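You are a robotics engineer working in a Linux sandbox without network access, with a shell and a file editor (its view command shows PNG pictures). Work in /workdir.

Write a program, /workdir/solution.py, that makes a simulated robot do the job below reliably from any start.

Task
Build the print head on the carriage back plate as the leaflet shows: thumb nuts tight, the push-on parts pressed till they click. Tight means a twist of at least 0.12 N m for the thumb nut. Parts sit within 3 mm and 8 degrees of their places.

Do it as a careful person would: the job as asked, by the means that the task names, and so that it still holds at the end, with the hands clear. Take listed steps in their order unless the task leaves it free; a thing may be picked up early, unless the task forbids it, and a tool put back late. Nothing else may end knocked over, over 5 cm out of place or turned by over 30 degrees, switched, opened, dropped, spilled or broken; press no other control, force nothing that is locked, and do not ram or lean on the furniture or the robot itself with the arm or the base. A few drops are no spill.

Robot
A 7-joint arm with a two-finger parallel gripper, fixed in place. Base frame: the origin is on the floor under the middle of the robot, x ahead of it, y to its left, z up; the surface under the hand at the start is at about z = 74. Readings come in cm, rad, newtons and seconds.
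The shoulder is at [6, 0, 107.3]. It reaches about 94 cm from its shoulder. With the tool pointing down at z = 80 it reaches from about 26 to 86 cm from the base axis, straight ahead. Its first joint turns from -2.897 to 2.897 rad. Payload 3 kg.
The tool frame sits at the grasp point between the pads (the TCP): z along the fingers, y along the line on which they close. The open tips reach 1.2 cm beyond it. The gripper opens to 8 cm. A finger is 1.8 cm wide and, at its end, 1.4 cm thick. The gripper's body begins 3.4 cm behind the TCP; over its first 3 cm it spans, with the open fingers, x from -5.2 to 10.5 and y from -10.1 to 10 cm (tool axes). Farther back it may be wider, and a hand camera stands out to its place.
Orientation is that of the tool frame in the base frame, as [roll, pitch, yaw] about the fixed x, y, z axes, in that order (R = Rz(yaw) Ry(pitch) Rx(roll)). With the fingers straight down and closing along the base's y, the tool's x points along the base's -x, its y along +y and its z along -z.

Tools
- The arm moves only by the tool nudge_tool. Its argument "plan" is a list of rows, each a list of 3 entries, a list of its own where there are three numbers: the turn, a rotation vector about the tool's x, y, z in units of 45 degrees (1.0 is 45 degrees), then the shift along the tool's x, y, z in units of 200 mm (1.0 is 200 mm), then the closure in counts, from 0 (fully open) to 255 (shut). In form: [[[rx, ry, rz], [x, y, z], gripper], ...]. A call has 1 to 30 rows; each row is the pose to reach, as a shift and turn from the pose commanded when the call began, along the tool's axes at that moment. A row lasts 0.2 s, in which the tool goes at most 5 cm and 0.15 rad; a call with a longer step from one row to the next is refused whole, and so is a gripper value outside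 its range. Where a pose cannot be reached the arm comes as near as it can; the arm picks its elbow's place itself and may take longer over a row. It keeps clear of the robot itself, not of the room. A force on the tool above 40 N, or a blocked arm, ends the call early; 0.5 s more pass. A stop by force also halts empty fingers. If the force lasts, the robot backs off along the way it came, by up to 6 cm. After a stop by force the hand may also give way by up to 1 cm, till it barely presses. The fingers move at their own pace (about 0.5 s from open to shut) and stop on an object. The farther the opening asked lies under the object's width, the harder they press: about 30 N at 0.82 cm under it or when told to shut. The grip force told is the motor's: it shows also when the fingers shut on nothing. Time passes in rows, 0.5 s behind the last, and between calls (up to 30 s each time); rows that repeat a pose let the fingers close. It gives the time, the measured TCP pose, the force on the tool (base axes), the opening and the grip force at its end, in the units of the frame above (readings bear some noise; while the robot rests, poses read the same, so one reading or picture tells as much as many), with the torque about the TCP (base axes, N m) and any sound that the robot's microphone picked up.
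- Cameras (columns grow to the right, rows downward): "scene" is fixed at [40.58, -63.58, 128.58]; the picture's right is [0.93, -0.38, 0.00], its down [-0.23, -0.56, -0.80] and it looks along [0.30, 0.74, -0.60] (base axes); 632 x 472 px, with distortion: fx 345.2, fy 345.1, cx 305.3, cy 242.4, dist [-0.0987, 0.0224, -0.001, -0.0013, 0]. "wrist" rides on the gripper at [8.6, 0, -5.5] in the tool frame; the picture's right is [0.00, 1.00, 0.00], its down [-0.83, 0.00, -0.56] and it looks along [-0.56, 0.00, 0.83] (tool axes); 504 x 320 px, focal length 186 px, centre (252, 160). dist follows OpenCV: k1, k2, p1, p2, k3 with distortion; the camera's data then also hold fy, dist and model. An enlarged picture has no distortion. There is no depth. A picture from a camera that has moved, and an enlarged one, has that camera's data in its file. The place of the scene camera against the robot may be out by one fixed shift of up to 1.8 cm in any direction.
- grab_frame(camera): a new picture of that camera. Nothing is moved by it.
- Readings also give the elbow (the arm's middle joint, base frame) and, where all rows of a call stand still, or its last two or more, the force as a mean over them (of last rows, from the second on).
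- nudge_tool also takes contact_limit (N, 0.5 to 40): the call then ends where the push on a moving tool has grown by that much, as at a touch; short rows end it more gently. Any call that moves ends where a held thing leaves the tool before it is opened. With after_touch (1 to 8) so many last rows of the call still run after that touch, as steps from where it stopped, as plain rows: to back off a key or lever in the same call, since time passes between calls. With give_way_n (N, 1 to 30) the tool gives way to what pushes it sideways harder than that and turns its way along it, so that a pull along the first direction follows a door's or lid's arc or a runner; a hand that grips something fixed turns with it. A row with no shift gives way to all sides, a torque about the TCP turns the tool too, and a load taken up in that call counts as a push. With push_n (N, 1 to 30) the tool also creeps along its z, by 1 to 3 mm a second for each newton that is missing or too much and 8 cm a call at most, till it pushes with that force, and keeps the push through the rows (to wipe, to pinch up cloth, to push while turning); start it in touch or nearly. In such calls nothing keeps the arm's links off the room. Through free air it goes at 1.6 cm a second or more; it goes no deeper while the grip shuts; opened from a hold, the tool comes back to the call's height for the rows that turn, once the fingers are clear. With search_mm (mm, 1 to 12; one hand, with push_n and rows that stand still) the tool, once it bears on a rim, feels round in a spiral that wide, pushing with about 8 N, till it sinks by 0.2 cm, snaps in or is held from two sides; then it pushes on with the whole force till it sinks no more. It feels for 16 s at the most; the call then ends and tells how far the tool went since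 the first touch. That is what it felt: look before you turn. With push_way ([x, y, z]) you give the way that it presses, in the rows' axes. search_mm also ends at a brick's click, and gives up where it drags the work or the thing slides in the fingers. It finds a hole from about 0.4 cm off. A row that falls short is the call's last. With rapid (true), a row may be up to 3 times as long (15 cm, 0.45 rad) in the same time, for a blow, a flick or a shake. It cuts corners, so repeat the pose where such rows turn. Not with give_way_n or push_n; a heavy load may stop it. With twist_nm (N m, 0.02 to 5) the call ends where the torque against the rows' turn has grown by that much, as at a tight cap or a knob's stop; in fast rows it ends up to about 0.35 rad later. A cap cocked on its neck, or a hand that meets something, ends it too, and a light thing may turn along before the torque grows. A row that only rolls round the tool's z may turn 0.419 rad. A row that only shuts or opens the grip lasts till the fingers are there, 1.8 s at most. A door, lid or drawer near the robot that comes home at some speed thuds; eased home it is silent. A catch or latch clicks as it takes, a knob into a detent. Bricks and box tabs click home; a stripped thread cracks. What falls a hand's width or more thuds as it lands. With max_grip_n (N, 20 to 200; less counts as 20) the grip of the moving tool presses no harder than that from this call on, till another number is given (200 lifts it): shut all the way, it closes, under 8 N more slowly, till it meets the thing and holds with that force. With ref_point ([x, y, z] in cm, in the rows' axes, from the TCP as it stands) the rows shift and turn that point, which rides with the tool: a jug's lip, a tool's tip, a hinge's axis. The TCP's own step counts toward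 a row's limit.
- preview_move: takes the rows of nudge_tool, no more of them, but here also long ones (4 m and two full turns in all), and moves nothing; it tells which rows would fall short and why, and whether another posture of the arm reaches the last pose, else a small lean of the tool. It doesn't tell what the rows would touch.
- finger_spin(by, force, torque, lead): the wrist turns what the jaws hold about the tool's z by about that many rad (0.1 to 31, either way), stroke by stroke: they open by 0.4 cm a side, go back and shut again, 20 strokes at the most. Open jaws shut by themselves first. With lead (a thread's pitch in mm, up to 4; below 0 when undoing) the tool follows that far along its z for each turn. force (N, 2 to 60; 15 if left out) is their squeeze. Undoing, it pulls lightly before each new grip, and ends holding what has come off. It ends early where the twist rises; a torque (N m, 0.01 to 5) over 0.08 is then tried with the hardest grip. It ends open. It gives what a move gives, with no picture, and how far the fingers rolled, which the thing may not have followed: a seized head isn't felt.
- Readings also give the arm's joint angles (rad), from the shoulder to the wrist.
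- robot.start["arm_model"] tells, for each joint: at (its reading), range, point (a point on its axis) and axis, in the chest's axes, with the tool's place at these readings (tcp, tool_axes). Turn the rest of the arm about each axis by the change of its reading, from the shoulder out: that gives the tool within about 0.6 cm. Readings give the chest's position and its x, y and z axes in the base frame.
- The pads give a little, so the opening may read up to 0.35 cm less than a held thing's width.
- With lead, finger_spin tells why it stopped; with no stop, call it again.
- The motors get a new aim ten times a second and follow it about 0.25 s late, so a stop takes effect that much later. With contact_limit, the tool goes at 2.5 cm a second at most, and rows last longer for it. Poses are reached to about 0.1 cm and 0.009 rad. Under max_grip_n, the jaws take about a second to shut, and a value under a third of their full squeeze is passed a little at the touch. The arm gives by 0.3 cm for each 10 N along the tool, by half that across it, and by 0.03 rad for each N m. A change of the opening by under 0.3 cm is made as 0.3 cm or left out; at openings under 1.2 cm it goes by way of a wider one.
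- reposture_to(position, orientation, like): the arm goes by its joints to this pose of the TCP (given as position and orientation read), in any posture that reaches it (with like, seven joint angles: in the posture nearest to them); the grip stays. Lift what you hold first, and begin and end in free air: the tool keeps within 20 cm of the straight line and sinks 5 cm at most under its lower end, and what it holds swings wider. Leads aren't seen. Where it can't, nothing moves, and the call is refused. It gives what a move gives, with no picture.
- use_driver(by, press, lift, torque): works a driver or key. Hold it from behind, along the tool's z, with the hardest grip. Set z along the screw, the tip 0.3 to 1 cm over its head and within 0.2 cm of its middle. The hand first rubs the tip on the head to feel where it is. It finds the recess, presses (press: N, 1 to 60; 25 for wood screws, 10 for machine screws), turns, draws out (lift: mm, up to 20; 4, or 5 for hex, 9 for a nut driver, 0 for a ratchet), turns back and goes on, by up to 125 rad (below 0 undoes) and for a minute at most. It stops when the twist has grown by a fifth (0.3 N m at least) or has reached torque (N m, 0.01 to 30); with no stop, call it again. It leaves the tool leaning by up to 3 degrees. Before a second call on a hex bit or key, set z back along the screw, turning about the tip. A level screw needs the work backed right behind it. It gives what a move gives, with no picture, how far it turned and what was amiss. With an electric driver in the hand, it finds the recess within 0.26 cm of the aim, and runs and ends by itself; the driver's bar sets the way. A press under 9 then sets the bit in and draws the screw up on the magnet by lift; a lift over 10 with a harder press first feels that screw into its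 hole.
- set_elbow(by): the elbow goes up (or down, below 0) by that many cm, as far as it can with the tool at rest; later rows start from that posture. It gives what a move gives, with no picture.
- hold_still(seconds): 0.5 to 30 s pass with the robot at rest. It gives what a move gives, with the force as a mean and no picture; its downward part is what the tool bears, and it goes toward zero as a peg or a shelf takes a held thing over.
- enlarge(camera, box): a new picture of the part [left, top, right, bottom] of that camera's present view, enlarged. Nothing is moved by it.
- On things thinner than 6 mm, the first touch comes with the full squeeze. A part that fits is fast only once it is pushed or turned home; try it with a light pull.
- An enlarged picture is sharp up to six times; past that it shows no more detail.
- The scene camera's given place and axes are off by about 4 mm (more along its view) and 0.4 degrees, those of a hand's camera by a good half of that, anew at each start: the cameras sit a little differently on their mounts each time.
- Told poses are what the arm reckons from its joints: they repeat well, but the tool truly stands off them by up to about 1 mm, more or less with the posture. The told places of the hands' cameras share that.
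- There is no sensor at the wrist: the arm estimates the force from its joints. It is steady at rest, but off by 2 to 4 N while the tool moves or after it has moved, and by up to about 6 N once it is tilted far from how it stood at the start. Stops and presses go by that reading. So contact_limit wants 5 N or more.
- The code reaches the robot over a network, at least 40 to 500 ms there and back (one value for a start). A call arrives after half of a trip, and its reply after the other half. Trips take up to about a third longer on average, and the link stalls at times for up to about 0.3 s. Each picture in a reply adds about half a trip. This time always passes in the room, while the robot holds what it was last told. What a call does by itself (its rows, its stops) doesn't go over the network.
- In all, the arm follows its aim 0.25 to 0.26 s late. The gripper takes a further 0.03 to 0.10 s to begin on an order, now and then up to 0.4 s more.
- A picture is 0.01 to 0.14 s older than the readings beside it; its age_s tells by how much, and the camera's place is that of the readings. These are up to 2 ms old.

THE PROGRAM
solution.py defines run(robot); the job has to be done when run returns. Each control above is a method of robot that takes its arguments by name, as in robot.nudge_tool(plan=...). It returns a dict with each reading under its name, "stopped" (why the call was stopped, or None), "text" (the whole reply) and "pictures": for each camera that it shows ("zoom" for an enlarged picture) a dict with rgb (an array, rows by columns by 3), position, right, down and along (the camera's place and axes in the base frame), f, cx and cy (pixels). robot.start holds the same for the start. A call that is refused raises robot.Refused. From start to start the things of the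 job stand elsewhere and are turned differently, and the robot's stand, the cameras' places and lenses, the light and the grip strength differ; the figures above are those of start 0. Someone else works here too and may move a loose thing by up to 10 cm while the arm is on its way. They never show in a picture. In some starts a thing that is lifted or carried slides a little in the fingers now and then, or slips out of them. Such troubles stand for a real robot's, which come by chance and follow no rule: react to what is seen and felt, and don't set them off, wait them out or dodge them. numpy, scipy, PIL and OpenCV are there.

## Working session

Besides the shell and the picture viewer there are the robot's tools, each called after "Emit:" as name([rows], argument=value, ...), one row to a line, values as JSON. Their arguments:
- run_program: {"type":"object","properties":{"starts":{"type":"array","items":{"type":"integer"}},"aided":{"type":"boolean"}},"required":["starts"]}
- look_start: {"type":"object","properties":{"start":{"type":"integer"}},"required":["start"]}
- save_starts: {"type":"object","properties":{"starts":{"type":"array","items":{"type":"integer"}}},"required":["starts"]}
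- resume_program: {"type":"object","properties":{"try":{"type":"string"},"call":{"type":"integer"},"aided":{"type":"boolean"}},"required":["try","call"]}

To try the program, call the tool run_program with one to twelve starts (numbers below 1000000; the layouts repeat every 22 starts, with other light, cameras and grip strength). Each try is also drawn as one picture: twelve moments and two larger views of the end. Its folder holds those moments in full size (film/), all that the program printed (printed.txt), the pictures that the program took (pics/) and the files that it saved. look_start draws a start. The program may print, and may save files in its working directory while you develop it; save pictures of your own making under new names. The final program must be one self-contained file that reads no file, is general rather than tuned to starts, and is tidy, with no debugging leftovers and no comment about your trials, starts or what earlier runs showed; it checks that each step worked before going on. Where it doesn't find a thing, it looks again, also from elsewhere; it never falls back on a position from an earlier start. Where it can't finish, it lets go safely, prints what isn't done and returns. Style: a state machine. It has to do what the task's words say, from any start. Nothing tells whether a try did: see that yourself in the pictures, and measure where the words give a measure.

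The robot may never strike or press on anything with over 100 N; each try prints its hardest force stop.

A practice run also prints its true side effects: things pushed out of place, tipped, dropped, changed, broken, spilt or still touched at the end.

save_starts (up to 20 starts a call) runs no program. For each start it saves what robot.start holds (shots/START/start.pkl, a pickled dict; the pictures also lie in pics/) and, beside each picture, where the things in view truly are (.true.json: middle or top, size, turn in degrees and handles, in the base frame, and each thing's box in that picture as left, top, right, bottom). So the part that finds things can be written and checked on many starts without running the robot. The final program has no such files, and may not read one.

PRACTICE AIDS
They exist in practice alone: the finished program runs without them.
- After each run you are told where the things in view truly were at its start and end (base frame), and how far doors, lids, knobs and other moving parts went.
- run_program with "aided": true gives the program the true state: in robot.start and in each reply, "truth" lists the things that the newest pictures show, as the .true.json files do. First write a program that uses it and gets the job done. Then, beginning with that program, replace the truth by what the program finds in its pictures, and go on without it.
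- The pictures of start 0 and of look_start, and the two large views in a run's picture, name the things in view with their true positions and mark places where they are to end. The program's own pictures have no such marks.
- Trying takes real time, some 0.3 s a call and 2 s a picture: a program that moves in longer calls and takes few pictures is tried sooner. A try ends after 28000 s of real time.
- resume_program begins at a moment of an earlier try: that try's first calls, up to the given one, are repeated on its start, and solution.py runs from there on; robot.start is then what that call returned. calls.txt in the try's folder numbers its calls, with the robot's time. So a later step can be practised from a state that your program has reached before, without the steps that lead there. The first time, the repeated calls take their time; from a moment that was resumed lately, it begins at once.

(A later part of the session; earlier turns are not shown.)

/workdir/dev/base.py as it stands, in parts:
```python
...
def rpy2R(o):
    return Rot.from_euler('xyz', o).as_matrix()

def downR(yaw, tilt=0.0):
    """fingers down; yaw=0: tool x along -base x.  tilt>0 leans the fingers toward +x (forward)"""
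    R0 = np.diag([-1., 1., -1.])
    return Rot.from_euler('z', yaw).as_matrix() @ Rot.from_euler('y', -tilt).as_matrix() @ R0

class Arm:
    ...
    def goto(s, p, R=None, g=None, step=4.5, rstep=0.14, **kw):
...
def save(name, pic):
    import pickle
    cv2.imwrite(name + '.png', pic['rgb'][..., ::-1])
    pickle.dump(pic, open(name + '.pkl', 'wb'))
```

Emit:
run_program(starts=[0])

```text
start 0: the program ran to its end; ended at 3 s after 6 calls; force stops 0; side effects: none; picture: runs/004_start0/film.png
truly, at the start (base frame, cm): wheel spacer middle [65.1, 37.4, 74.5], turned 125.0 degrees; carriage wheel middle [71.0, 15.3, 74.5], turned 64.0 degrees; wheel spacer middle [50.1, 25.6, 74.5], turned -38.0 degrees; carriage wheel middle [70.8, 36.2, 74.5], turned -80.0 degrees; carriage wheel middle [63.9, 29.5, 74.5], turned -84.0 degrees; wheel spacer middle [51.2, 7.8, 74.5], turned -139.0 degrees; carriage wheel middle [68.6, 19.9, 74.5], turned -171.0 degrees; carriage front plate middle [61.5, -7.8, 75.4], turned -106.0 degrees; hot end middle [76.7, 2.1, 75.1], turned -21.0 degrees; hot end fan middle [69.0, 4.1, 74.5], turned 12.0 degrees; thumb nut middle [61.0, 35.8, 74.6], turned -86.0 degrees; thumb nut middle [46.1, 27.1, 74.6], turned 101.0 degrees; thumb nut middle [75.8, 12.3, 74.6], turned -102.0 degrees; thumb nut middle [74.1, 42.4, 74.6], turned 163.0 degrees; hot end clamp middle [75.4, 26.8, 74.5], turned 32.0 degrees; fan shroud middle [76.5, 17.4, 76.3], turned -87.0 degrees
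truly, at the end (base frame, cm): wheel spacer middle [65.1, 37.4, 74.5], turned 125.0 degrees; carriage wheel middle [71.0, 15.3, 74.5], turned 64.0 degrees; carriage wheel middle [70.8, 36.2, 74.5], turned -80.0 degrees; wheel spacer middle [72.0, 11.0, 74.5], turned -152.0 degrees; carriage wheel middle [63.9, 29.5, 74.5], turned -84.0 degrees; carriage wheel middle [68.6, 19.9, 74.5], turned -171.0 degrees; carriage front plate middle [61.5, -7.8, 75.4], turned -106.0 degrees; hot end middle [76.7, 2.1, 75.1], turned -21.0 degrees; hot end fan middle [69.0, 4.1, 74.5], turned 12.0 degrees; thumb nut middle [61.0, 35.8, 74.6], turned -86.0 degrees; thumb nut middle [46.1, 27.1, 74.6], turned 101.0 degrees; thumb nut middle [75.8, 12.3, 74.6], turned -102.0 degrees; thumb nut middle [74.1, 42.4, 74.6], turned 163.0 degrees; hot end clamp middle [75.4, 26.8, 74.5], turned 32.0 degrees; fan shroud middle [76.5, 17.4, 76.3], turned -87.0 degrees; fan guard middle [40.6, 18.2, 74.4], turned -84.0 degrees
time_s: 2.9
position: [62.01, 17.87, 105.02]
orientation: [-3.138, 0.351, -3.14]
ft_force: [-0.3, -0.7, 0.7]
wrist_torque: [0.06, -0.01, -0.04]
gripper_width: 8.01
grasp_force: 0.0
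joint angles: [0.223, 0.005, 0.099, 2.227, -0.202, 0.585, 0.471]
elbow: [14.0, 2.69, 138.9]
joints allow a turn about the tool's z of: [1.571, -4.014]
chest position: [0.01, -0.02, 107.29]
chest axes: [[1.0, 0.0, 0.0], [0.0, 1.0, 0.0], [0.0, 0.0, 1.0]] ['stopped', 'text', 'time_s', 'position', 'orientation', 'ft_force', 'wrist_torque', 'gripper_width', 'grasp_force', 'joint angles', 'elbow', "joints allow a turn about the tool's z of", 'chest position', 'chest axes', 'pictures'] []
2.00 times; it has an f, cx and cy of its own ['stopped', 'text', '2.00 times; it has an f, cx and cy of its own', 'pictures'] {'position': array([ 52.21,  17.83, 107.29]), 'right': array([-0.0019,  1.    , -0.004 ]), 'down': array([0.5828, 0.0044, 0.8127]), 'along': array([ 8.127e-01, -8.000e-04, -5.828e-01]), 'f': 372.2, 'cx': 252.0, 'cy': 240.0, 'age_s': 0.016, 'rgb': (320, 504, 3)}
6.00 times; it has an f, cx and cy of its own ['stopped', 'text', '6.00 times; it has an f, cx and cy of its own', 'pictures'] {'position': array([ 52.21,  17.83, 107.29]), 'right': array([-0.0019,  1.    , -0.004 ]), 'down': array([0.5828, 0.0044, 0.8127]), 'along': array([ 8.127e-01, -8.000e-04, -5.828e-01]), 'f': 1116.7, 'cx': 312.0, 'cy': 361.0, 'age_s': 0.026, 'rgb': (320, 504, 3)}
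1.00 times; it has an f, cx and cy of its own ['stopped', 'text', '1.00 times; it has an f, cx and cy of its own', 'pictures'] {'position': array([ 52.21,  17.83, 107.29]), 'right': array([-0.0019,  1.    , -0.0041]), 'down': array([0.5828, 0.0045, 0.8127]), 'along': array([ 8.127e-01, -8.000e-04, -5.828e-01]), 'f': 186.1, 'cx': 252.0, 'cy': 160.0, 'age_s': 0.026, 'rgb': (320, 504, 3)}
taken ['stopped', 'text', 'taken', 'pictures']
```

```bash
cd /workdir; ls -R runs/004_start0; cat runs/004_start0/calls.txt; python3 -c "
from PIL import Image
im=Image.new('RGB',(1008,640))
for i,n in enumerate(['w0','z0','z1','z2']): im.paste(Image.open(f'runs/004_start0/{n}.png') if __import__('os').path.exists(f'runs/004_start0/{n}.png') else Image.open(f'{n}.png'),((i%2)*504,(i//2)*320))
im.save('pics/a.png')"; ls
```

```text
runs/004_start0:
calls.txt
film
film.png
pics
printed.txt
solution.py
w0.pkl
w0.png
z0.pkl
z0.png
z1.pkl
z1.png
z2.pkl
z2.png

runs/004_start0/film:
00_0s.png
01_0s.png
02_0s.png
03_0s.png
04_0s.png
05_0s.png
06_3s.png
07_3s.png
08_3s.png
09_3s.png
10_3s.png
11_3s.png

runs/004_start0/pics:
000_scene.json
000_scene.png
000_wrist.json
000_wrist.png
002_wrist.json
002_wrist.png
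003_zoom.json
003_zoom.png
004_zoom.json
004_zoom.png
005_zoom.json
005_zoom.png
006_wrist.json
006_wrist.png
1 2.9 s nudge_tool
2 3.0 s grab_frame
3 3.1 s enlarge
4 3.2 s enlarge
5 3.3 s enlarge
6 3.4 s grab_frame
dev
pics
runs
shots
solution.py
start0
```

View /workdir/pics/a.png

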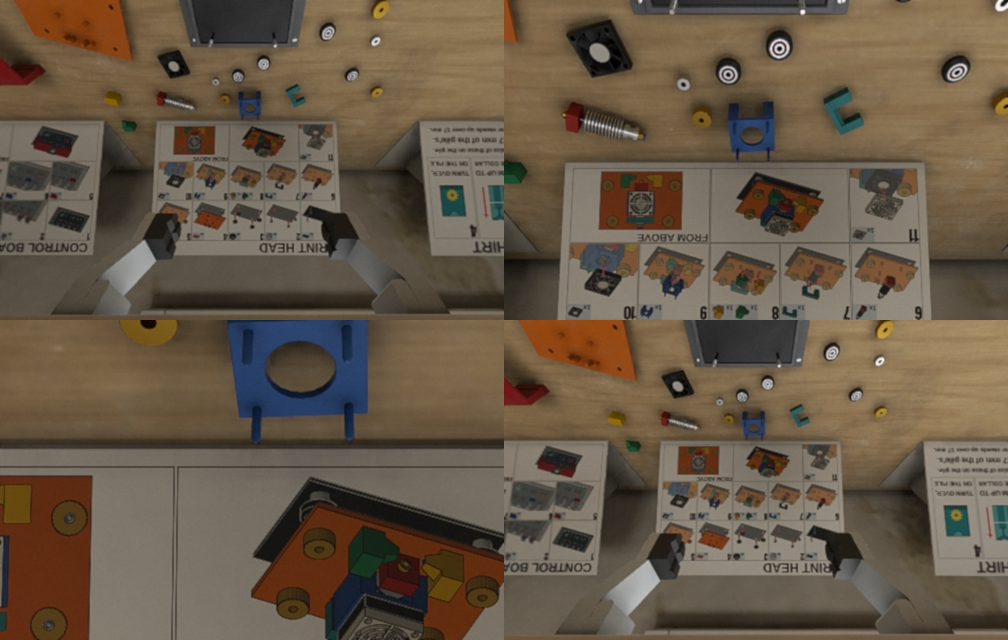

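```bash
cd /workdir; cat >> dev/base.py <<'E'

def mosaic(robot, box, z=6):
    """stitch enlarged tiles of the wrist view; returns a picture dict"""
    w, h = 504 / z, 320 / z
    l, t, r, b = box
    nx, ny = int(math.ceil((r - l) / w - 1e-6)), int(math.ceil((b - t) / h - 1e-6))
    out = np.zeros((ny * 320, nx * 504, 3), np.uint8)
    ref = None
    for j in range(ny):
        for i in range(nx):
            p = robot.enlarge(camera='wrist', box=[l + i * w, t + j * h, l + (i + 1) * w, t + (j + 1) * h])['pictures']['zoom']
            if ref is None: ref = dict(p)
            s = ref['f'] / p['f']
            M = np.array([[s, 0, ref['cx'] - s * p['cx']], [0, s, ref['cy'] - s * p['cy']]])
            cv2.warpAffine(p['rgb'], M, (out.shape[1], out.shape[0]), dst=out, borderMode=cv2.BORDER_TRANSPARENT, flags=cv2.INTER_NEAREST)
    ref['rgb'] = out
    return ref
E
cat dev/base.py > solution.py; cat >> solution.py <<'E'

def run(robot):
    a = Arm(robot)
    r = a.goto([72, 18, 104], downR(0, 0.55))
    r = robot.grab_frame(camera='wrist'); save('w0', r['pictures']['wrist'])
    save('m0', mosaic(robot, [84, 20, 420, 233]))
    r = a.goto([72, 18, 100], downR(0, -0.45))
    r = robot.grab_frame(camera='wrist'); save('w1', r['pictures']['wrist'])
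    save('m1', mosaic(robot, [0, 20, 504, 233]))
E
```

```text
(no output)
```

Emit:
run_program(starts=[0])

```text
start 0: the program ran to its end; ended at 9 s after 44 calls; force stops 0; side effects: none; picture: runs/005_start0/film.png
truly, at the start (base frame, cm): wheel spacer middle [65.1, 37.4, 74.5], turned 125.0 degrees; carriage wheel middle [71.0, 15.3, 74.5], turned 64.0 degrees; wheel spacer middle [50.1, 25.6, 74.5], turned -38.0 degrees; carriage wheel middle [70.8, 36.2, 74.5], turned -80.0 degrees; carriage wheel middle [63.9, 29.5, 74.5], turned -84.0 degrees; wheel spacer middle [51.2, 7.8, 74.5], turned -139.0 degrees; carriage wheel middle [68.6, 19.9, 74.5], turned -171.0 degrees; carriage front plate middle [61.5, -7.8, 75.4], turned -106.0 degrees; hot end middle [76.7, 2.1, 75.1], turned -21.0 degrees; hot end fan middle [69.0, 4.1, 74.5], turned 12.0 degrees; thumb nut middle [61.0, 35.8, 74.6], turned -86.0 degrees; thumb nut middle [46.1, 27.1, 74.6], turned 101.0 degrees; thumb nut middle [75.8, 12.3, 74.6], turned -102.0 degrees; thumb nut middle [74.1, 42.4, 74.6], turned 163.0 degrees; hot end clamp middle [75.4, 26.8, 74.5], turned 32.0 degrees; fan shroud middle [76.5, 17.4, 76.3], turned -87.0 degrees
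truly, at the end (base frame, cm): wheel spacer middle [65.1, 37.4, 74.5], turned 125.0 degrees; carriage wheel middle [71.0, 15.3, 74.5], turned 64.0 degrees; wheel spacer middle [50.1, 25.6, 74.5], turned -38.0 degrees; carriage wheel middle [70.8, 36.2, 74.5], turned -80.0 degrees; wheel spacer middle [72.0, 11.0, 74.5], turned -152.0 degrees; carriage wheel middle [63.9, 29.5, 74.5], turned -84.0 degrees; wheel spacer middle [51.2, 7.8, 74.5], turned -139.0 degrees; carriage wheel middle [68.6, 19.9, 74.5], turned -171.0 degrees; carriage front plate middle [61.5, -7.8, 75.4], turned -106.0 degrees; hot end middle [76.7, 2.1, 75.1], turned -21.0 degrees; hot end fan middle [69.0, 4.1, 74.5], turned 12.0 degrees; thumb nut middle [61.0, 35.8, 74.6], turned -86.0 degrees; thumb nut middle [46.1, 27.1, 74.6], turned 101.0 degrees; thumb nut middle [75.8, 12.3, 74.6], turned -102.0 degrees; thumb nut middle [74.1, 42.4, 74.6], turned 163.0 degrees; hot end clamp middle [75.4, 26.8, 74.5], turned 32.0 degrees
```

```bash
cd /workdir; python3 -c "
import cv2
for n in ('m0','m1'):
    a=cv2.imread(f'runs/005_start0/{n}.png'); print(a.shape)
    a=(255*(a/255.)**0.7).astype('uint8')
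    cv2.imwrite(f'pics/{n}.png',a[::-1,::-1])
"
```

```text
(1280, 2016, 3)
(1280, 3024, 3)
```

View /workdir/pics/m0.png

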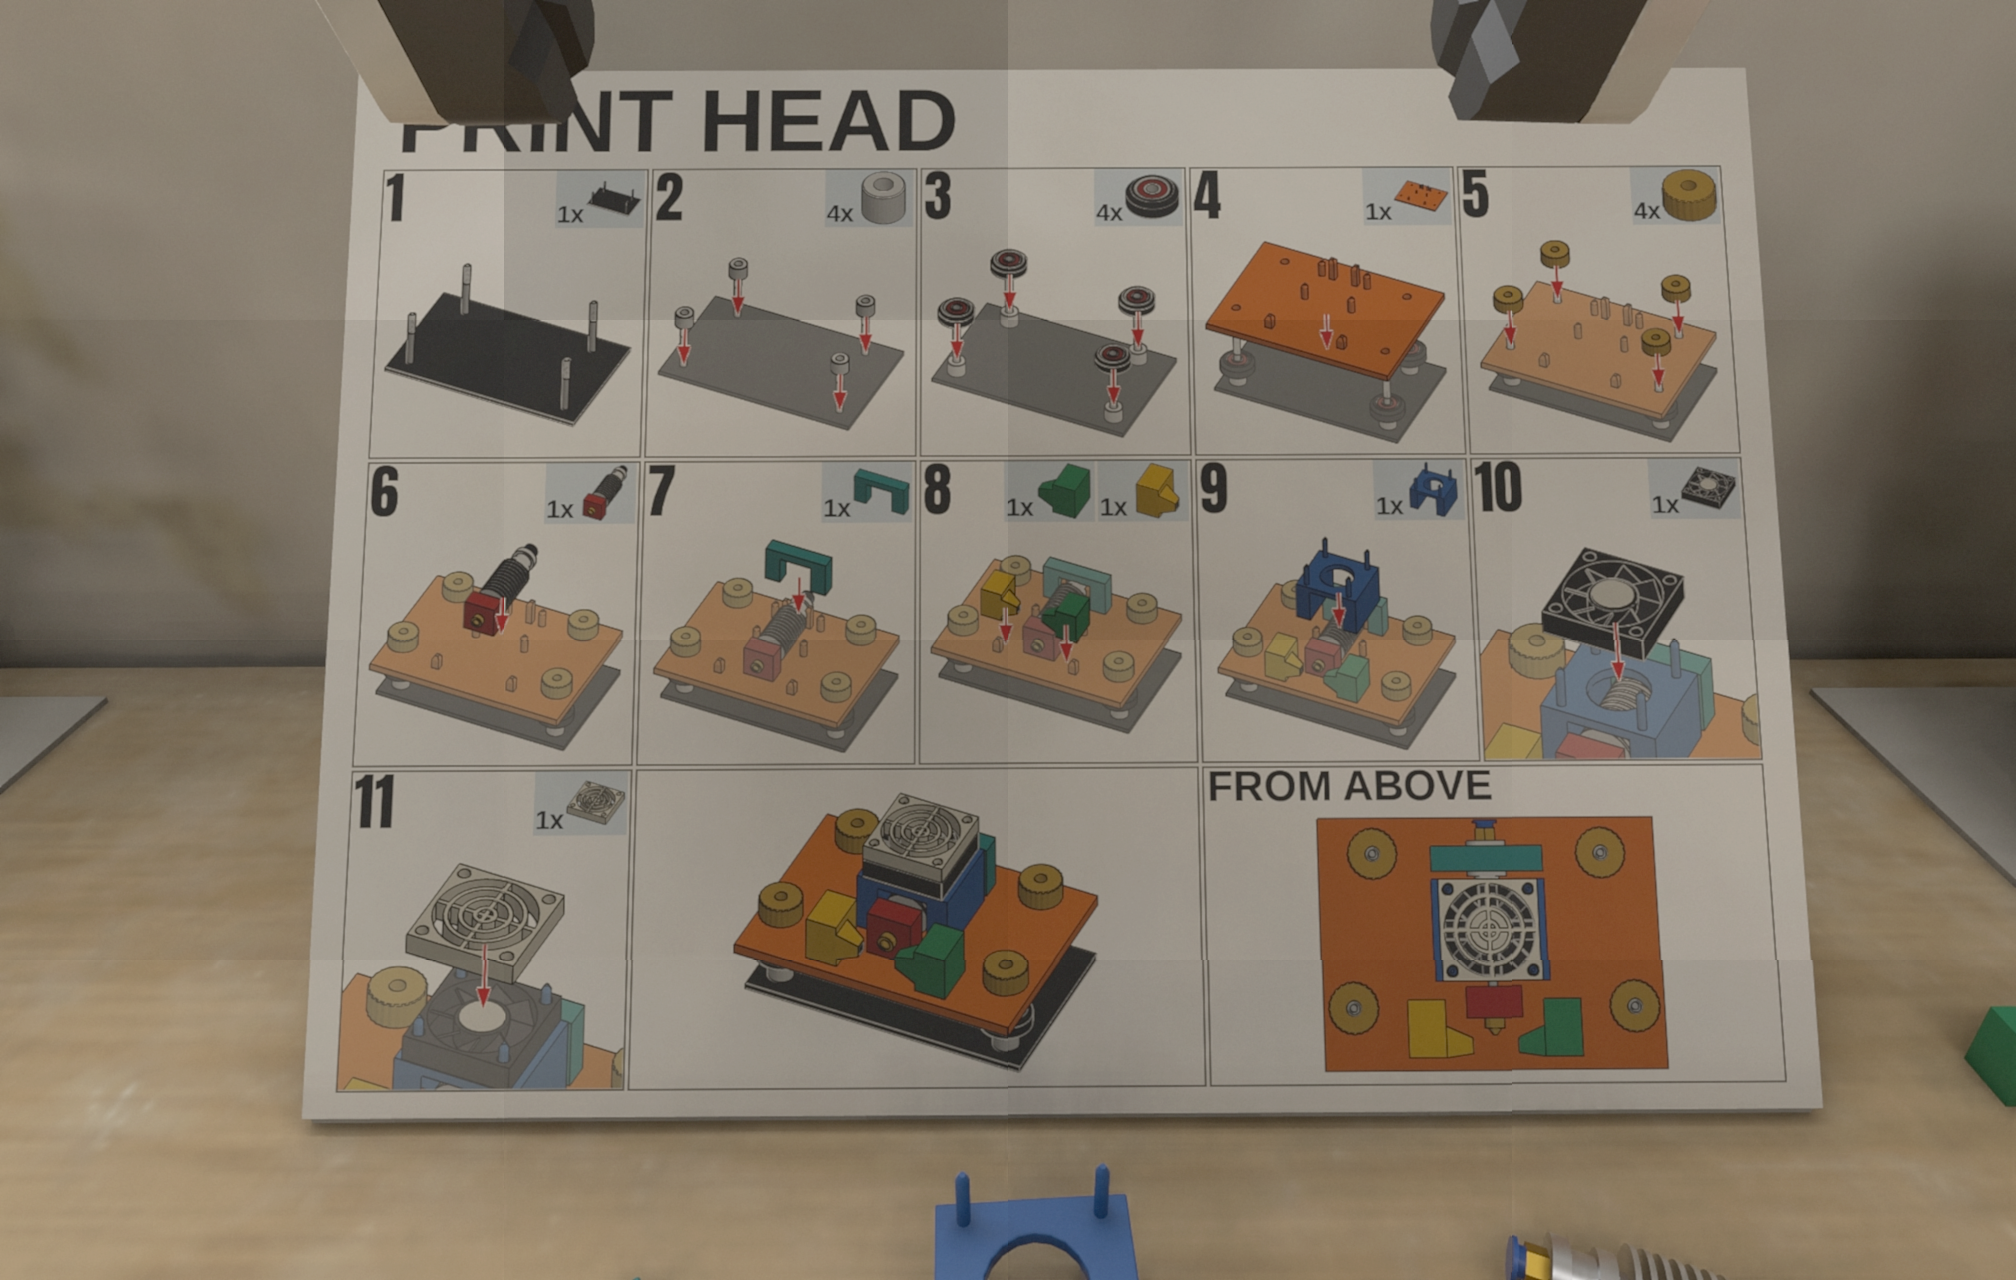

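View /workdir/pics/m1.png

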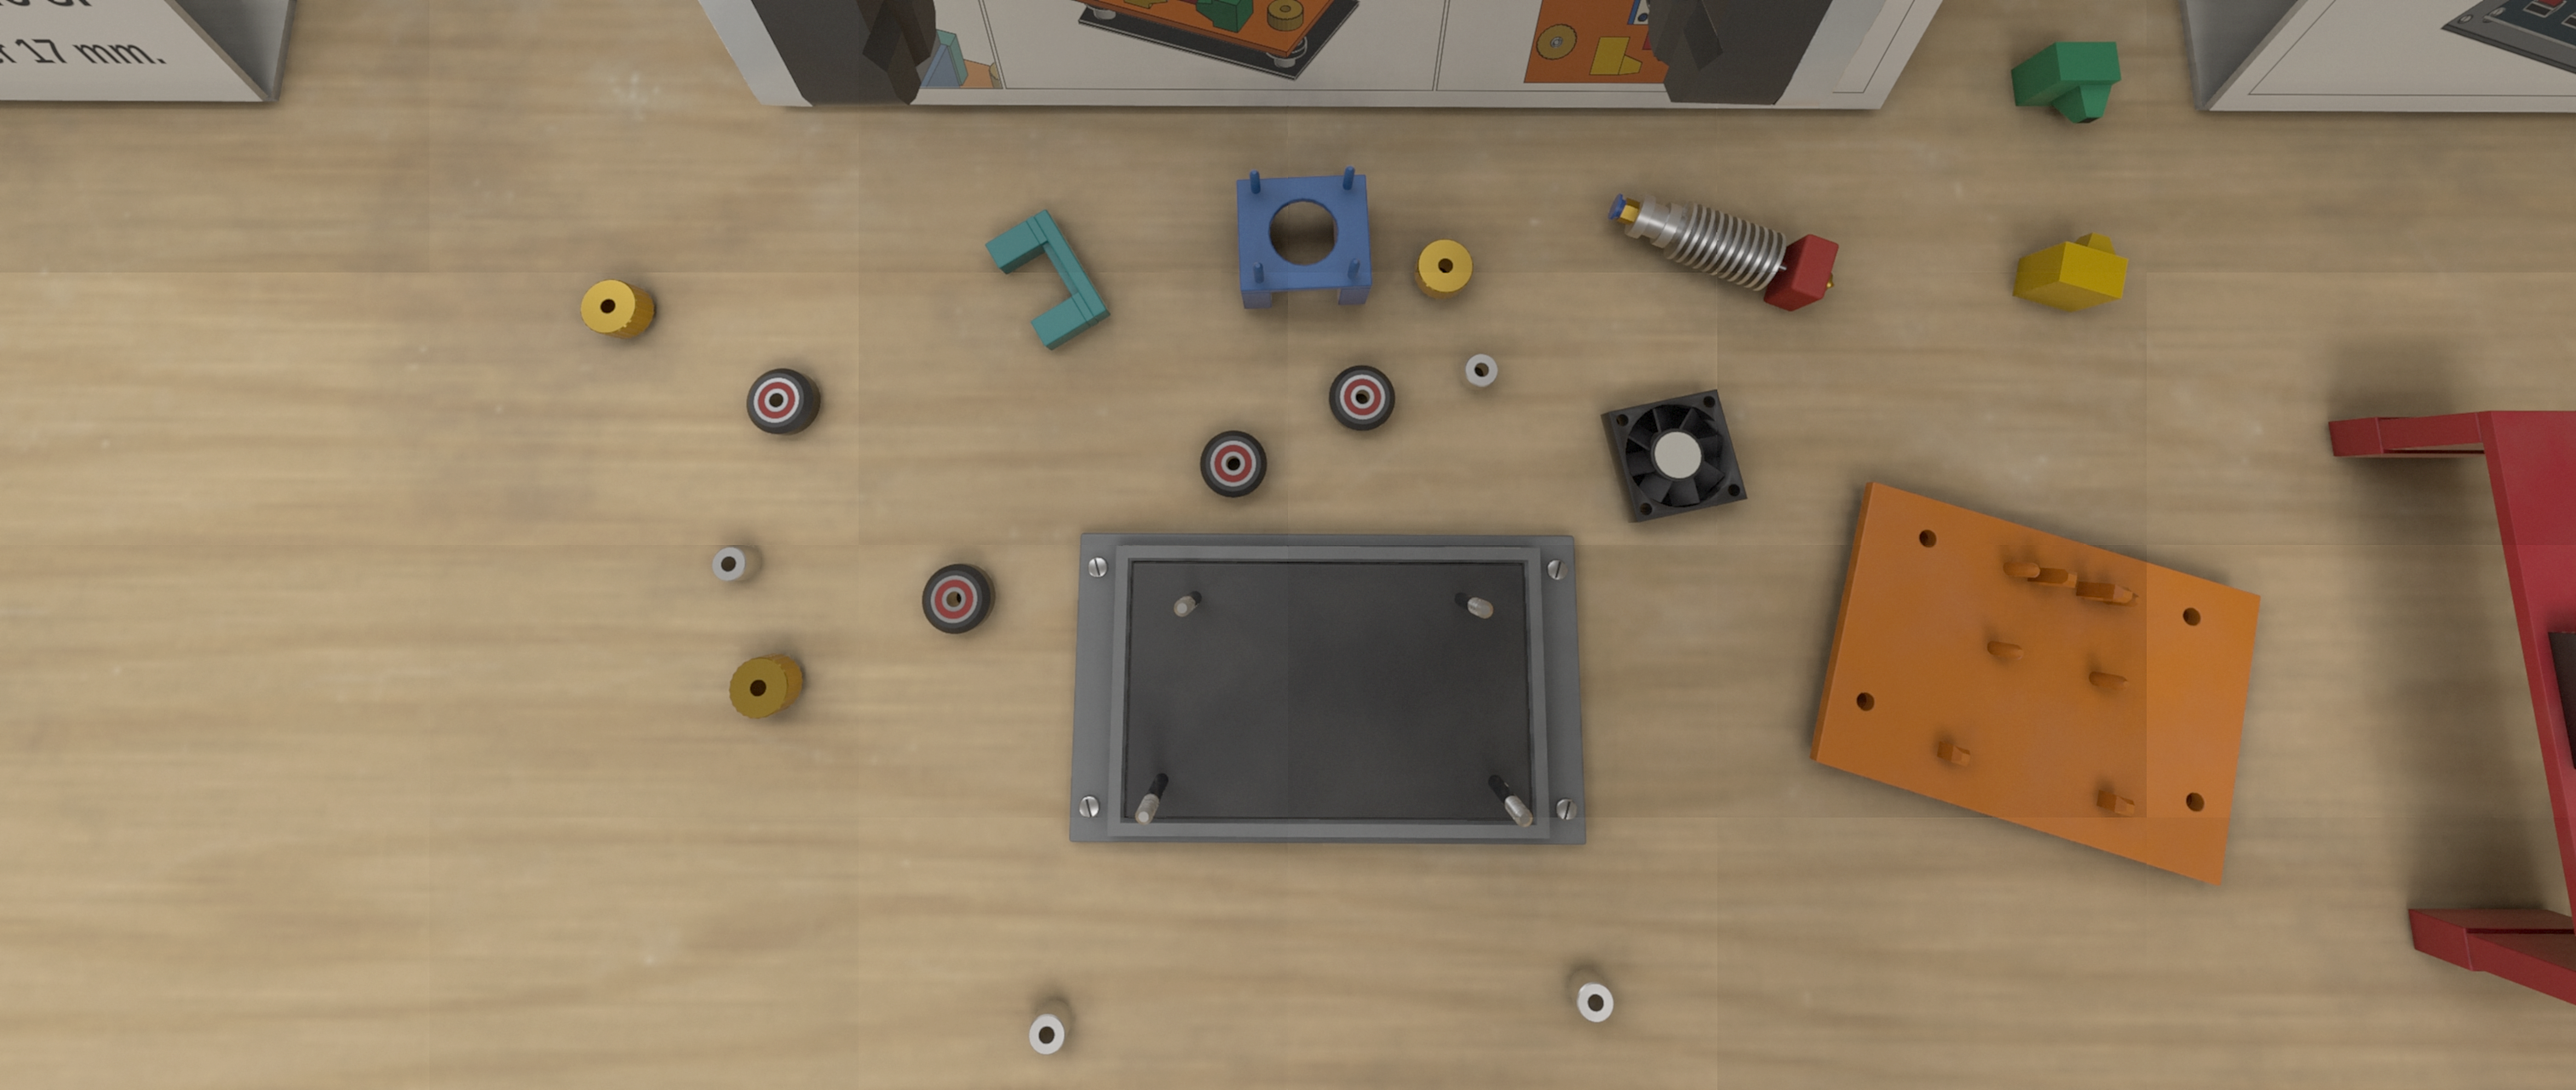

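```bash
cd /workdir; python3 - <<'E'
import json,pickle,numpy as np
for s in range(20):
    d=pickle.load(open(f'shots/{s}/start.pkl','rb'))
    T={}
    for c in ('scene','wrist'):
        for t in json.load(open(f'shots/{s}/pics/000_{c}.true.json'))['things']:
            T[(t['name'],tuple(t['centre']))]=t
    P=np.array([k[1] for k in T])
    r=np.hypot(P[:,0]-6,P[:,1])
    w=d['pictures']['wrist']
    print(s,d['position'],np.round(d['orientation'],2),d['chest position'],d['arm_model']['point'][0],'mean',P.mean(0).round(0),'r',r.min().round(),r.max().round(),'z',sorted(set(t['foot_top_z'][0] for t in T.values())),'f',w['f'],w['rgb'].shape,w.get('dist'),[ (t['name'][-6:],t['tilt']) for t in T.values() if t['tilt']>5])
E
python3 - <<'E'
from PIL import Image
w,h=504,320
im=Image.new('RGB',(w*4,h*5))
for i in range(20):
    a=Image.open(f'/workdir/shots/{i}/pics/000_wrist.png').rotate(180)
    im.paste(a,((i%4)*w,(i//4)*h))
im.save(f'/workdir/pics/a.png')
E
```

```text
0 [51.9, -11.98, 108.92] [-3.14  0.   -3.14] [0.01, -0.02, 107.29] [6.0, 0.0, 0.0] mean [66. 21. 75.] r 46.0 80.0 z [74.0] f 186.1 (320, 504, 3) None [(' clamp', 90)]
1 [39.28, 28.5, 101.83] [ 3.14  0.   -3.14] [0.01, 0.0, 107.3] [6.0, 0.0, 0.0] mean [62.  6. 75.] r 32.0 72.0 z [74.0] f 186.1 (320, 504, 3) None [(' clamp', 90)]
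2 [43.25, 33.0, 98.1] [3.14 0.   3.14] [0.01, 0.01, 107.31] [6.0, 0.0, 0.0] mean [63. 23. 75.] r 35.0 77.0 z [74.0] f 186.1 (320, 504, 3) None [(' clamp', 90)]
3 [8.91, 38.45, 103.36] [ 3.14 -0.    3.14] [-0.02, -0.01, 107.3] [6.0, 0.0, 0.0] mean [39. 49. 75.] r 43.0 86.0 z [74.0] f 186.1 (320, 504, 3) None [(' clamp', 90)]
4 [49.3, -18.71, 105.2] [3.14 0.   3.14] [0.01, 0.0, 107.32] [6.0, 0.0, 0.0] mean [59. 14. 75.] r 32.0 84.0 z [74.0] f 186.1 (320, 504, 3) None [(' clamp', 90)]
5 [38.83, 29.8, 106.21] [ 3.14  0.   -3.14] [0.0, -0.01, 107.31] [6.0, 0.0, 0.0] mean [56.  8. 75.] r 33.0 73.0 z [74.0] f 186.1 (320, 504, 3) None [(' clamp', 90)]
6 [5.41, 40.72, 102.81] [ 3.14 -0.    3.14] [-0.0, 0.0, 107.31] [6.0, 0.0, 0.0] mean [42. 59. 75.] r 49.0 86.0 z [74.0] f 186.1 (320, 504, 3) None [(' clamp', 90)]
7 [24.83, 37.68, 104.35] [-3.14  0.   -3.14] [-0.0, 0.01, 107.3] [6.0, 0.0, 0.0] mean [38. 52. 75.] r 42.0 81.0 z [74.0] f 186.1 (320, 504, 3) None [(' clamp', 90)]
8 [48.16, -7.13, 106.31] [-3.14  0.   -3.14] [0.0, 0.0, 107.29] [6.0, 0.0, 0.0] mean [60. 18. 75.] r 38.0 73.0 z [74.0] f 186.1 (320, 504, 3) None [(' clamp', 90)]
9 [44.0, 13.04, 103.01] [-3.14  0.   -3.14] [-0.01, 0.01, 107.3] [6.0, 0.0, 0.0] mean [32. 64. 75.] r 49.0 86.0 z [74.0] f 186.1 (320, 504, 3) None [(' clamp', 90)]
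10 [5.24, 41.79, 105.59] [-3.14  0.   -3.14] [-0.01, -0.01, 107.29] [6.0, 0.0, 0.0] mean [ 8. 60. 75.] r 39.0 82.0 z [74.0] f 186.1 (320, 504, 3) None [(' clamp', 90)]
11 [42.32, 33.81, 106.84] [-3.14  0.    3.14] [0.01, -0.0, 107.3] [6.0, 0.0, 0.0] mean [46. 47. 75.] r 43.0 83.0 z [74.0] f 186.1 (320, 504, 3) None [(' clamp', 90)]
12 [43.41, 21.72, 99.61] [ 3.14  0.   -3.14] [-0.01, 0.01, 107.28] [6.0, 0.0, 0.0] mean [62.  9. 75.] r 36.0 76.0 z [74.0] f 186.1 (320, 504, 3) None [(' clamp', 90)]
13 [41.16, 37.94, 100.83] [-3.14  0.   -3.14] [-0.0, 0.01, 107.32] [6.0, 0.0, 0.0] mean [58. 13. 75.] r 33.0 77.0 z [74.0] f 186.1 (320, 504, 3) None [(' clamp', 90)]
14 [48.33, 9.47, 99.37] [ 3.14  0.   -3.14] [0.01, -0.01, 107.29] [6.0, 0.0, 0.0] mean [62. 21. 75.] r 48.0 82.0 z [74.0] f 186.1 (320, 504, 3) None [(' clamp', 90)]
15 [41.19, 16.81, 107.73] [ 3.14  0.   -3.14] [-0.01, 0.01, 107.29] [6.0, 0.0, 0.0] mean [62. 27. 75.] r 40.0 84.0 z [74.0] f 186.1 (320, 504, 3) None [(' clamp', 90)]
16 [53.43, 7.53, 102.48] [ 3.14  0.   -3.14] [0.01, -0.0, 107.3] [6.0, 0.0, 0.0] mean [60. 15. 75.] r 39.0 78.0 z [74.0] f 186.1 (320, 504, 3) None [(' clamp', 90)]
17 [21.58, 41.9, 108.59] [ 3.14  0.   -3.14] [0.01, -0.01, 107.3] [6.0, 0.0, 0.0] mean [40. 54. 75.] r 38.0 84.0 z [74.0] f 186.1 (320, 504, 3) None [(' clamp', 90)]
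18 [46.55, -11.6, 108.25] [3.14 0.   3.14] [0.01, -0.0, 107.29] [6.0, 0.0, 0.0] mean [62. 31. 75.] r 41.0 82.0 z [74.0] f 186.1 (320, 504, 3) None [(' clamp', 90)]
19 [45.94, -7.6, 100.03] [-3.14  0.   -3.14] [0.01, 0.02, 107.31] [6.0, 0.0, 0.0] mean [56. 14. 75.] r 39.0 72.0 z [74.0] f 186.1 (320, 504, 3) None [(' clamp', 90)]
```

View /workdir/pics/a.png

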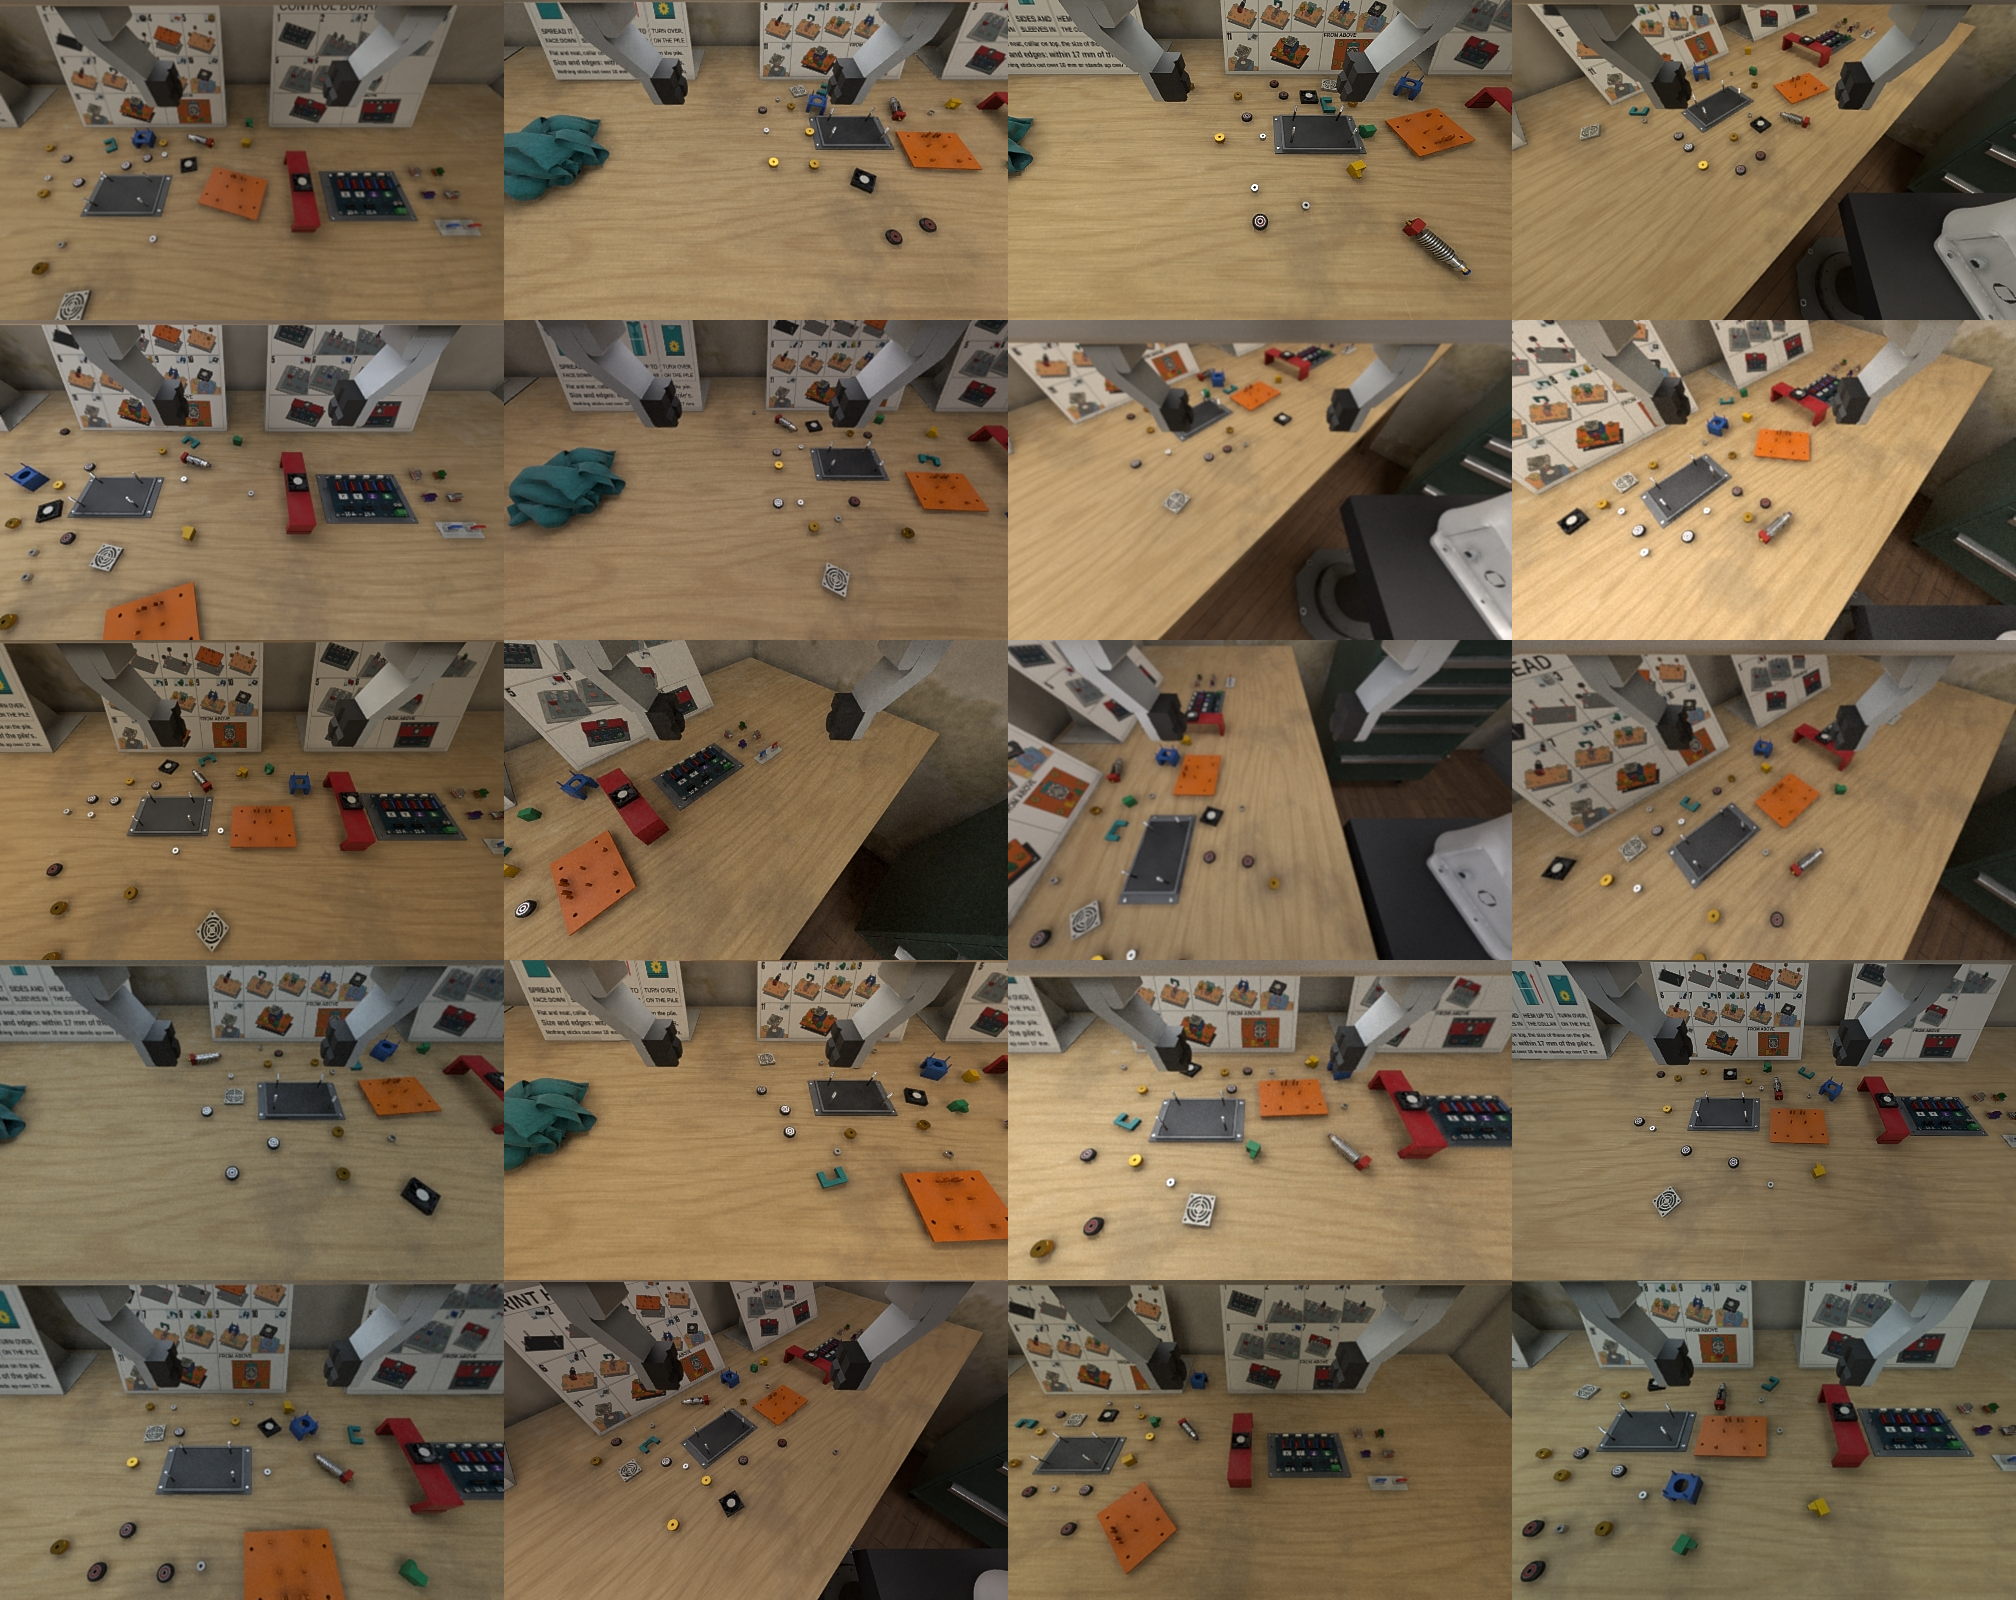

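```bash
cd /workdir; python3 - <<'E'
import json,pickle,numpy as np,sys
sys.path.insert(0,'dev')
from base import *
for s in range(20):
    d=pickle.load(open(f'shots/{s}/start.pkl','rb'))
    w=d['pictures']['wrist']; R=rpy2R(d['orientation'])
    c=R.T@(w['position']-np.array(d['position'])); al=R.T@w['along']; ri=R.T@w['right']
    sc=d['pictures']['scene']
    print(s,c.round(2),al.round(3),ri.round(3),round(math.degrees(math.atan2(-al[0],al[2])),1),'| scene',sc['position'],sc['f'], np.round(d['joint angles'],2))
E
cat >> dev/base.py <<'E'

class Eye:
    def __init__(s, robot, arm):
        s.r, s.a = robot, arm
        w = robot.start['pictures']['wrist']
        R = rpy2R(robot.start['orientation'])
        s.c = R.T @ (w['position'] - np.array(robot.start['position']))
        s.Rc = R.T @ np.array([w['right'], w['down'], w['along']]).T
        s.f, s.cx, s.cy = w['f'], w['cx'], w['cy']
    def proj(s, P):
        q = s.Rc.T @ (s.a.R.T @ (np.array(P) - s.a.p) - s.c)
        return s.cx + s.f * q[0] / q[2], s.cy + s.f * q[1] / q[2], q[2]
    def zoom(s, P, size):
        u, v, d = s.proj(P)
        h = max(320 / 6, s.f * size / d); w = h * 504 / 320
        u = np.clip(u, w / 2, 504 - w / 2); v = np.clip(v, h / 2, 320 - h / 2)
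        r = s.r.enlarge(camera='wrist', box=[u - w / 2, v - h / 2, u + w / 2, v + h / 2])
        p = r['pictures']['zoom']
        p['tcp'] = s.a.p.copy(); p['toolR'] = s.a.R.copy(); p['width'] = s.a.last['gripper_width']
        if 'truth' in r: p['truth'] = r['truth']
        return p
    def place_for(s, P, R, dist, ang):
        """TCP position that puts P at dist from the camera, on a ray ang (rad) off the tool z"""
        ray = np.array([-math.sin(ang), 0, math.cos(ang)])
        return np.array(P) - R @ (s.c + dist * ray)
E
cat dev/base.py > solution.py; cat >> solution.py <<'E'

def run(robot):
    a = Arm(robot); e = Eye(robot, a)
    T = dict(plate=([61.5,-7.8,75],12,20), hot=([76.7,2.1,75.1],6,17), fan=([69,4.1,74.6],5.5,16), clamp=([75.4,26.8,74.5],5.5,16),
             shroud=([76.5,17.4,76.3],7,18), nut=([61,35.8,74.6],3,14), wheel=([63.9,29.5,74.5],3,14), spacer=([50.1,25.6,74.5],3,14), guard=([40.6,18.2,74.4],5,15), jig=([61,17,75.5],13,22))
    t0=time.time()
    for n,(P,size,dist) in T.items():
        for k,(yaw,ang) in enumerate([(0,0.02),(0.9,0.55),(-0.9,0.55)]):
            R = downR(yaw)
            a.goto(e.place_for(P,R,dist+(3 if k else 0),ang), R)
            p = e.zoom(P,size); save(f'{n}{k}', p)
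            print(n,k,a.p,round(time.time()-t0,1))
            if k==0: print(p.get('truth'))
E
```

```text
0 [ 8.44 -0.04 -5.52] [-0.562 -0.     0.827] [0.001 1.    0.001] 34.2 | scene [ 40.58 -63.58 128.58] 345.2 [ 0.01 -0.24 -0.25  2.28 -0.07  1.1  -0.2 ]
1 [ 8.65  0.06 -5.52] [-0.562 -0.001  0.827] [-0.001  1.    -0.   ] 34.2 | scene [ 40.12 -48.52 144.52] 302.8 [ 0.7  -0.26  0.01  2.5   0.    0.9   0.71]
2 [ 8.48 -0.12 -5.52] [-0.561  0.001  0.828] [-0.001  1.    -0.002] 34.1 | scene [  6.26 -64.41 144.43] 336.9 [ 0.73 -0.03  0.    2.35  0.    0.82  0.73]
3 [ 8.64  0.14 -5.51] [-0.563  0.002  0.827] [ 0.     1.    -0.002] 34.3 | scene [ 39.93 -48.39 144.7 ] 359.3 [ 1.3  -0.46  0.19  2.63  0.11  0.96  1.41]
4 [ 8.49  0.15 -5.54] [-0.563  0.002  0.826] [ 0.001  1.    -0.002] 34.3 | scene [  5.95 -63.51 145.  ] 307.9 [ 0.37 -0.28 -0.74  2.35 -0.22  1.01 -0.24]
5 [ 8.58 -0.1  -5.52] [-0.563  0.001  0.827] [ 0.001  1.    -0.   ] 34.2 | scene [ 22.91 -48.99 144.4 ] 346.9 [ 0.74 -0.3  -0.    2.42  0.    1.02  0.73]
6 [ 8.75  0.   -5.53] [-0.563  0.001  0.826] [-0.     1.    -0.002] 34.3 | scene [ 39.49  64.23 128.06] 248.7 [ 1.17 -0.41  0.41  2.58  0.2   0.95  1.43]
7 [ 8.66  0.09 -5.55] [-0.562  0.002  0.827] [ 0.001  1.    -0.002] 34.2 | scene [ 39.89  50.03 143.82] 368.2 [ 1.1  -0.35  0.    2.52  0.    0.97  1.11]
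8 [ 8.4   0.03 -5.52] [-0.563 -0.001  0.827] [-0.001  1.    -0.   ] 34.2 | scene [  6.53 -64.53 144.7 ] 307.0 [-0.15 -0.35 -0.02  2.47 -0.01  1.03 -0.16]
9 [ 8.45 -0.1  -5.52] [-0.562  0.001  0.827] [ 0.002  1.    -0.   ] 34.2 | scene [ 21.98  49.42 143.92] 257.5 [ 0.29 -0.39  0.04  2.6   0.02  0.94  0.32]
10 [ 8.5   0.12 -5.51] [-0.562 -0.     0.827] [-0.001  1.    -0.   ] 34.2 | scene [ 38.94  65.53 144.23] 248.7 [ 1.14 -0.41  0.43  2.5   0.19  1.03  1.43]
11 [ 8.71  0.02 -5.53] [-0.562 -0.001  0.827] [-0.001  1.     0.   ] 34.2 | scene [ 22.73 -63.78 144.45] 362.0 [ 0.75 -0.15  0.    2.25  0.    1.04  0.75]
12 [ 8.43  0.06 -5.52] [-0.563 -0.001  0.826] [-0.001  1.     0.   ] 34.3 | scene [ 39.52 -63.89 144.26] 333.2 [ 0.52 -0.24  0.01  2.55  0.    0.83  0.52]
13 [ 8.46 -0.13 -5.54] [-0.562  0.     0.827] [-0.001  1.    -0.001] 34.2 | scene [  5.8  -49.05 144.28] 304.0 [ 0.82 -0.02  0.01  2.26  0.    0.9   0.82]
14 [ 8.43 -0.07 -5.53] [-0.562 -0.001  0.827] [-0.001  1.     0.   ] 34.2 | scene [ 40.05  63.52 128.52] 279.8 [ 0.22 -0.23 -0.    2.55  0.    0.83  0.22]
15 [ 8.43 -0.06 -5.54] [-0.563 -0.002  0.826] [-0.001  1.     0.002] 34.3 | scene [  6.39  64.87 144.43] 289.9 [ 0.4  -0.49  0.04  2.55  0.02  1.09  0.43]
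16 [ 8.46  0.06 -5.51] [-0.564 -0.001  0.826] [-0.001  1.     0.001] 34.3 | scene [  5.82 -48.9  128.41] 304.8 [ 0.15 -0.14  0.    2.36  0.    0.92  0.16]
17 [ 8.51  0.07 -5.52] [-0.562  0.002  0.827] [ 0.     1.    -0.002] 34.2 | scene [ 40.39  64.17 144.05] 284.0 [ 1.21 -0.31  0.    2.37  0.    1.09  1.21]
18 [ 8.56 -0.19 -5.54] [-0.56   0.002  0.828] [ 0.     1.    -0.002] 34.1 | scene [ 22.8   48.77 128.51] 337.1 [-0.26 -0.39 -0.02  2.45 -0.01  1.08 -0.27]
19 [ 8.45 -0.01 -5.5 ] [-0.561  0.001  0.828] [ 0.001  1.    -0.   ] 34.1 | scene [  5.   -63.41 128.66] 298.8 [-0.1  -0.33 -0.09  2.62 -0.04  0.85 -0.16]
```

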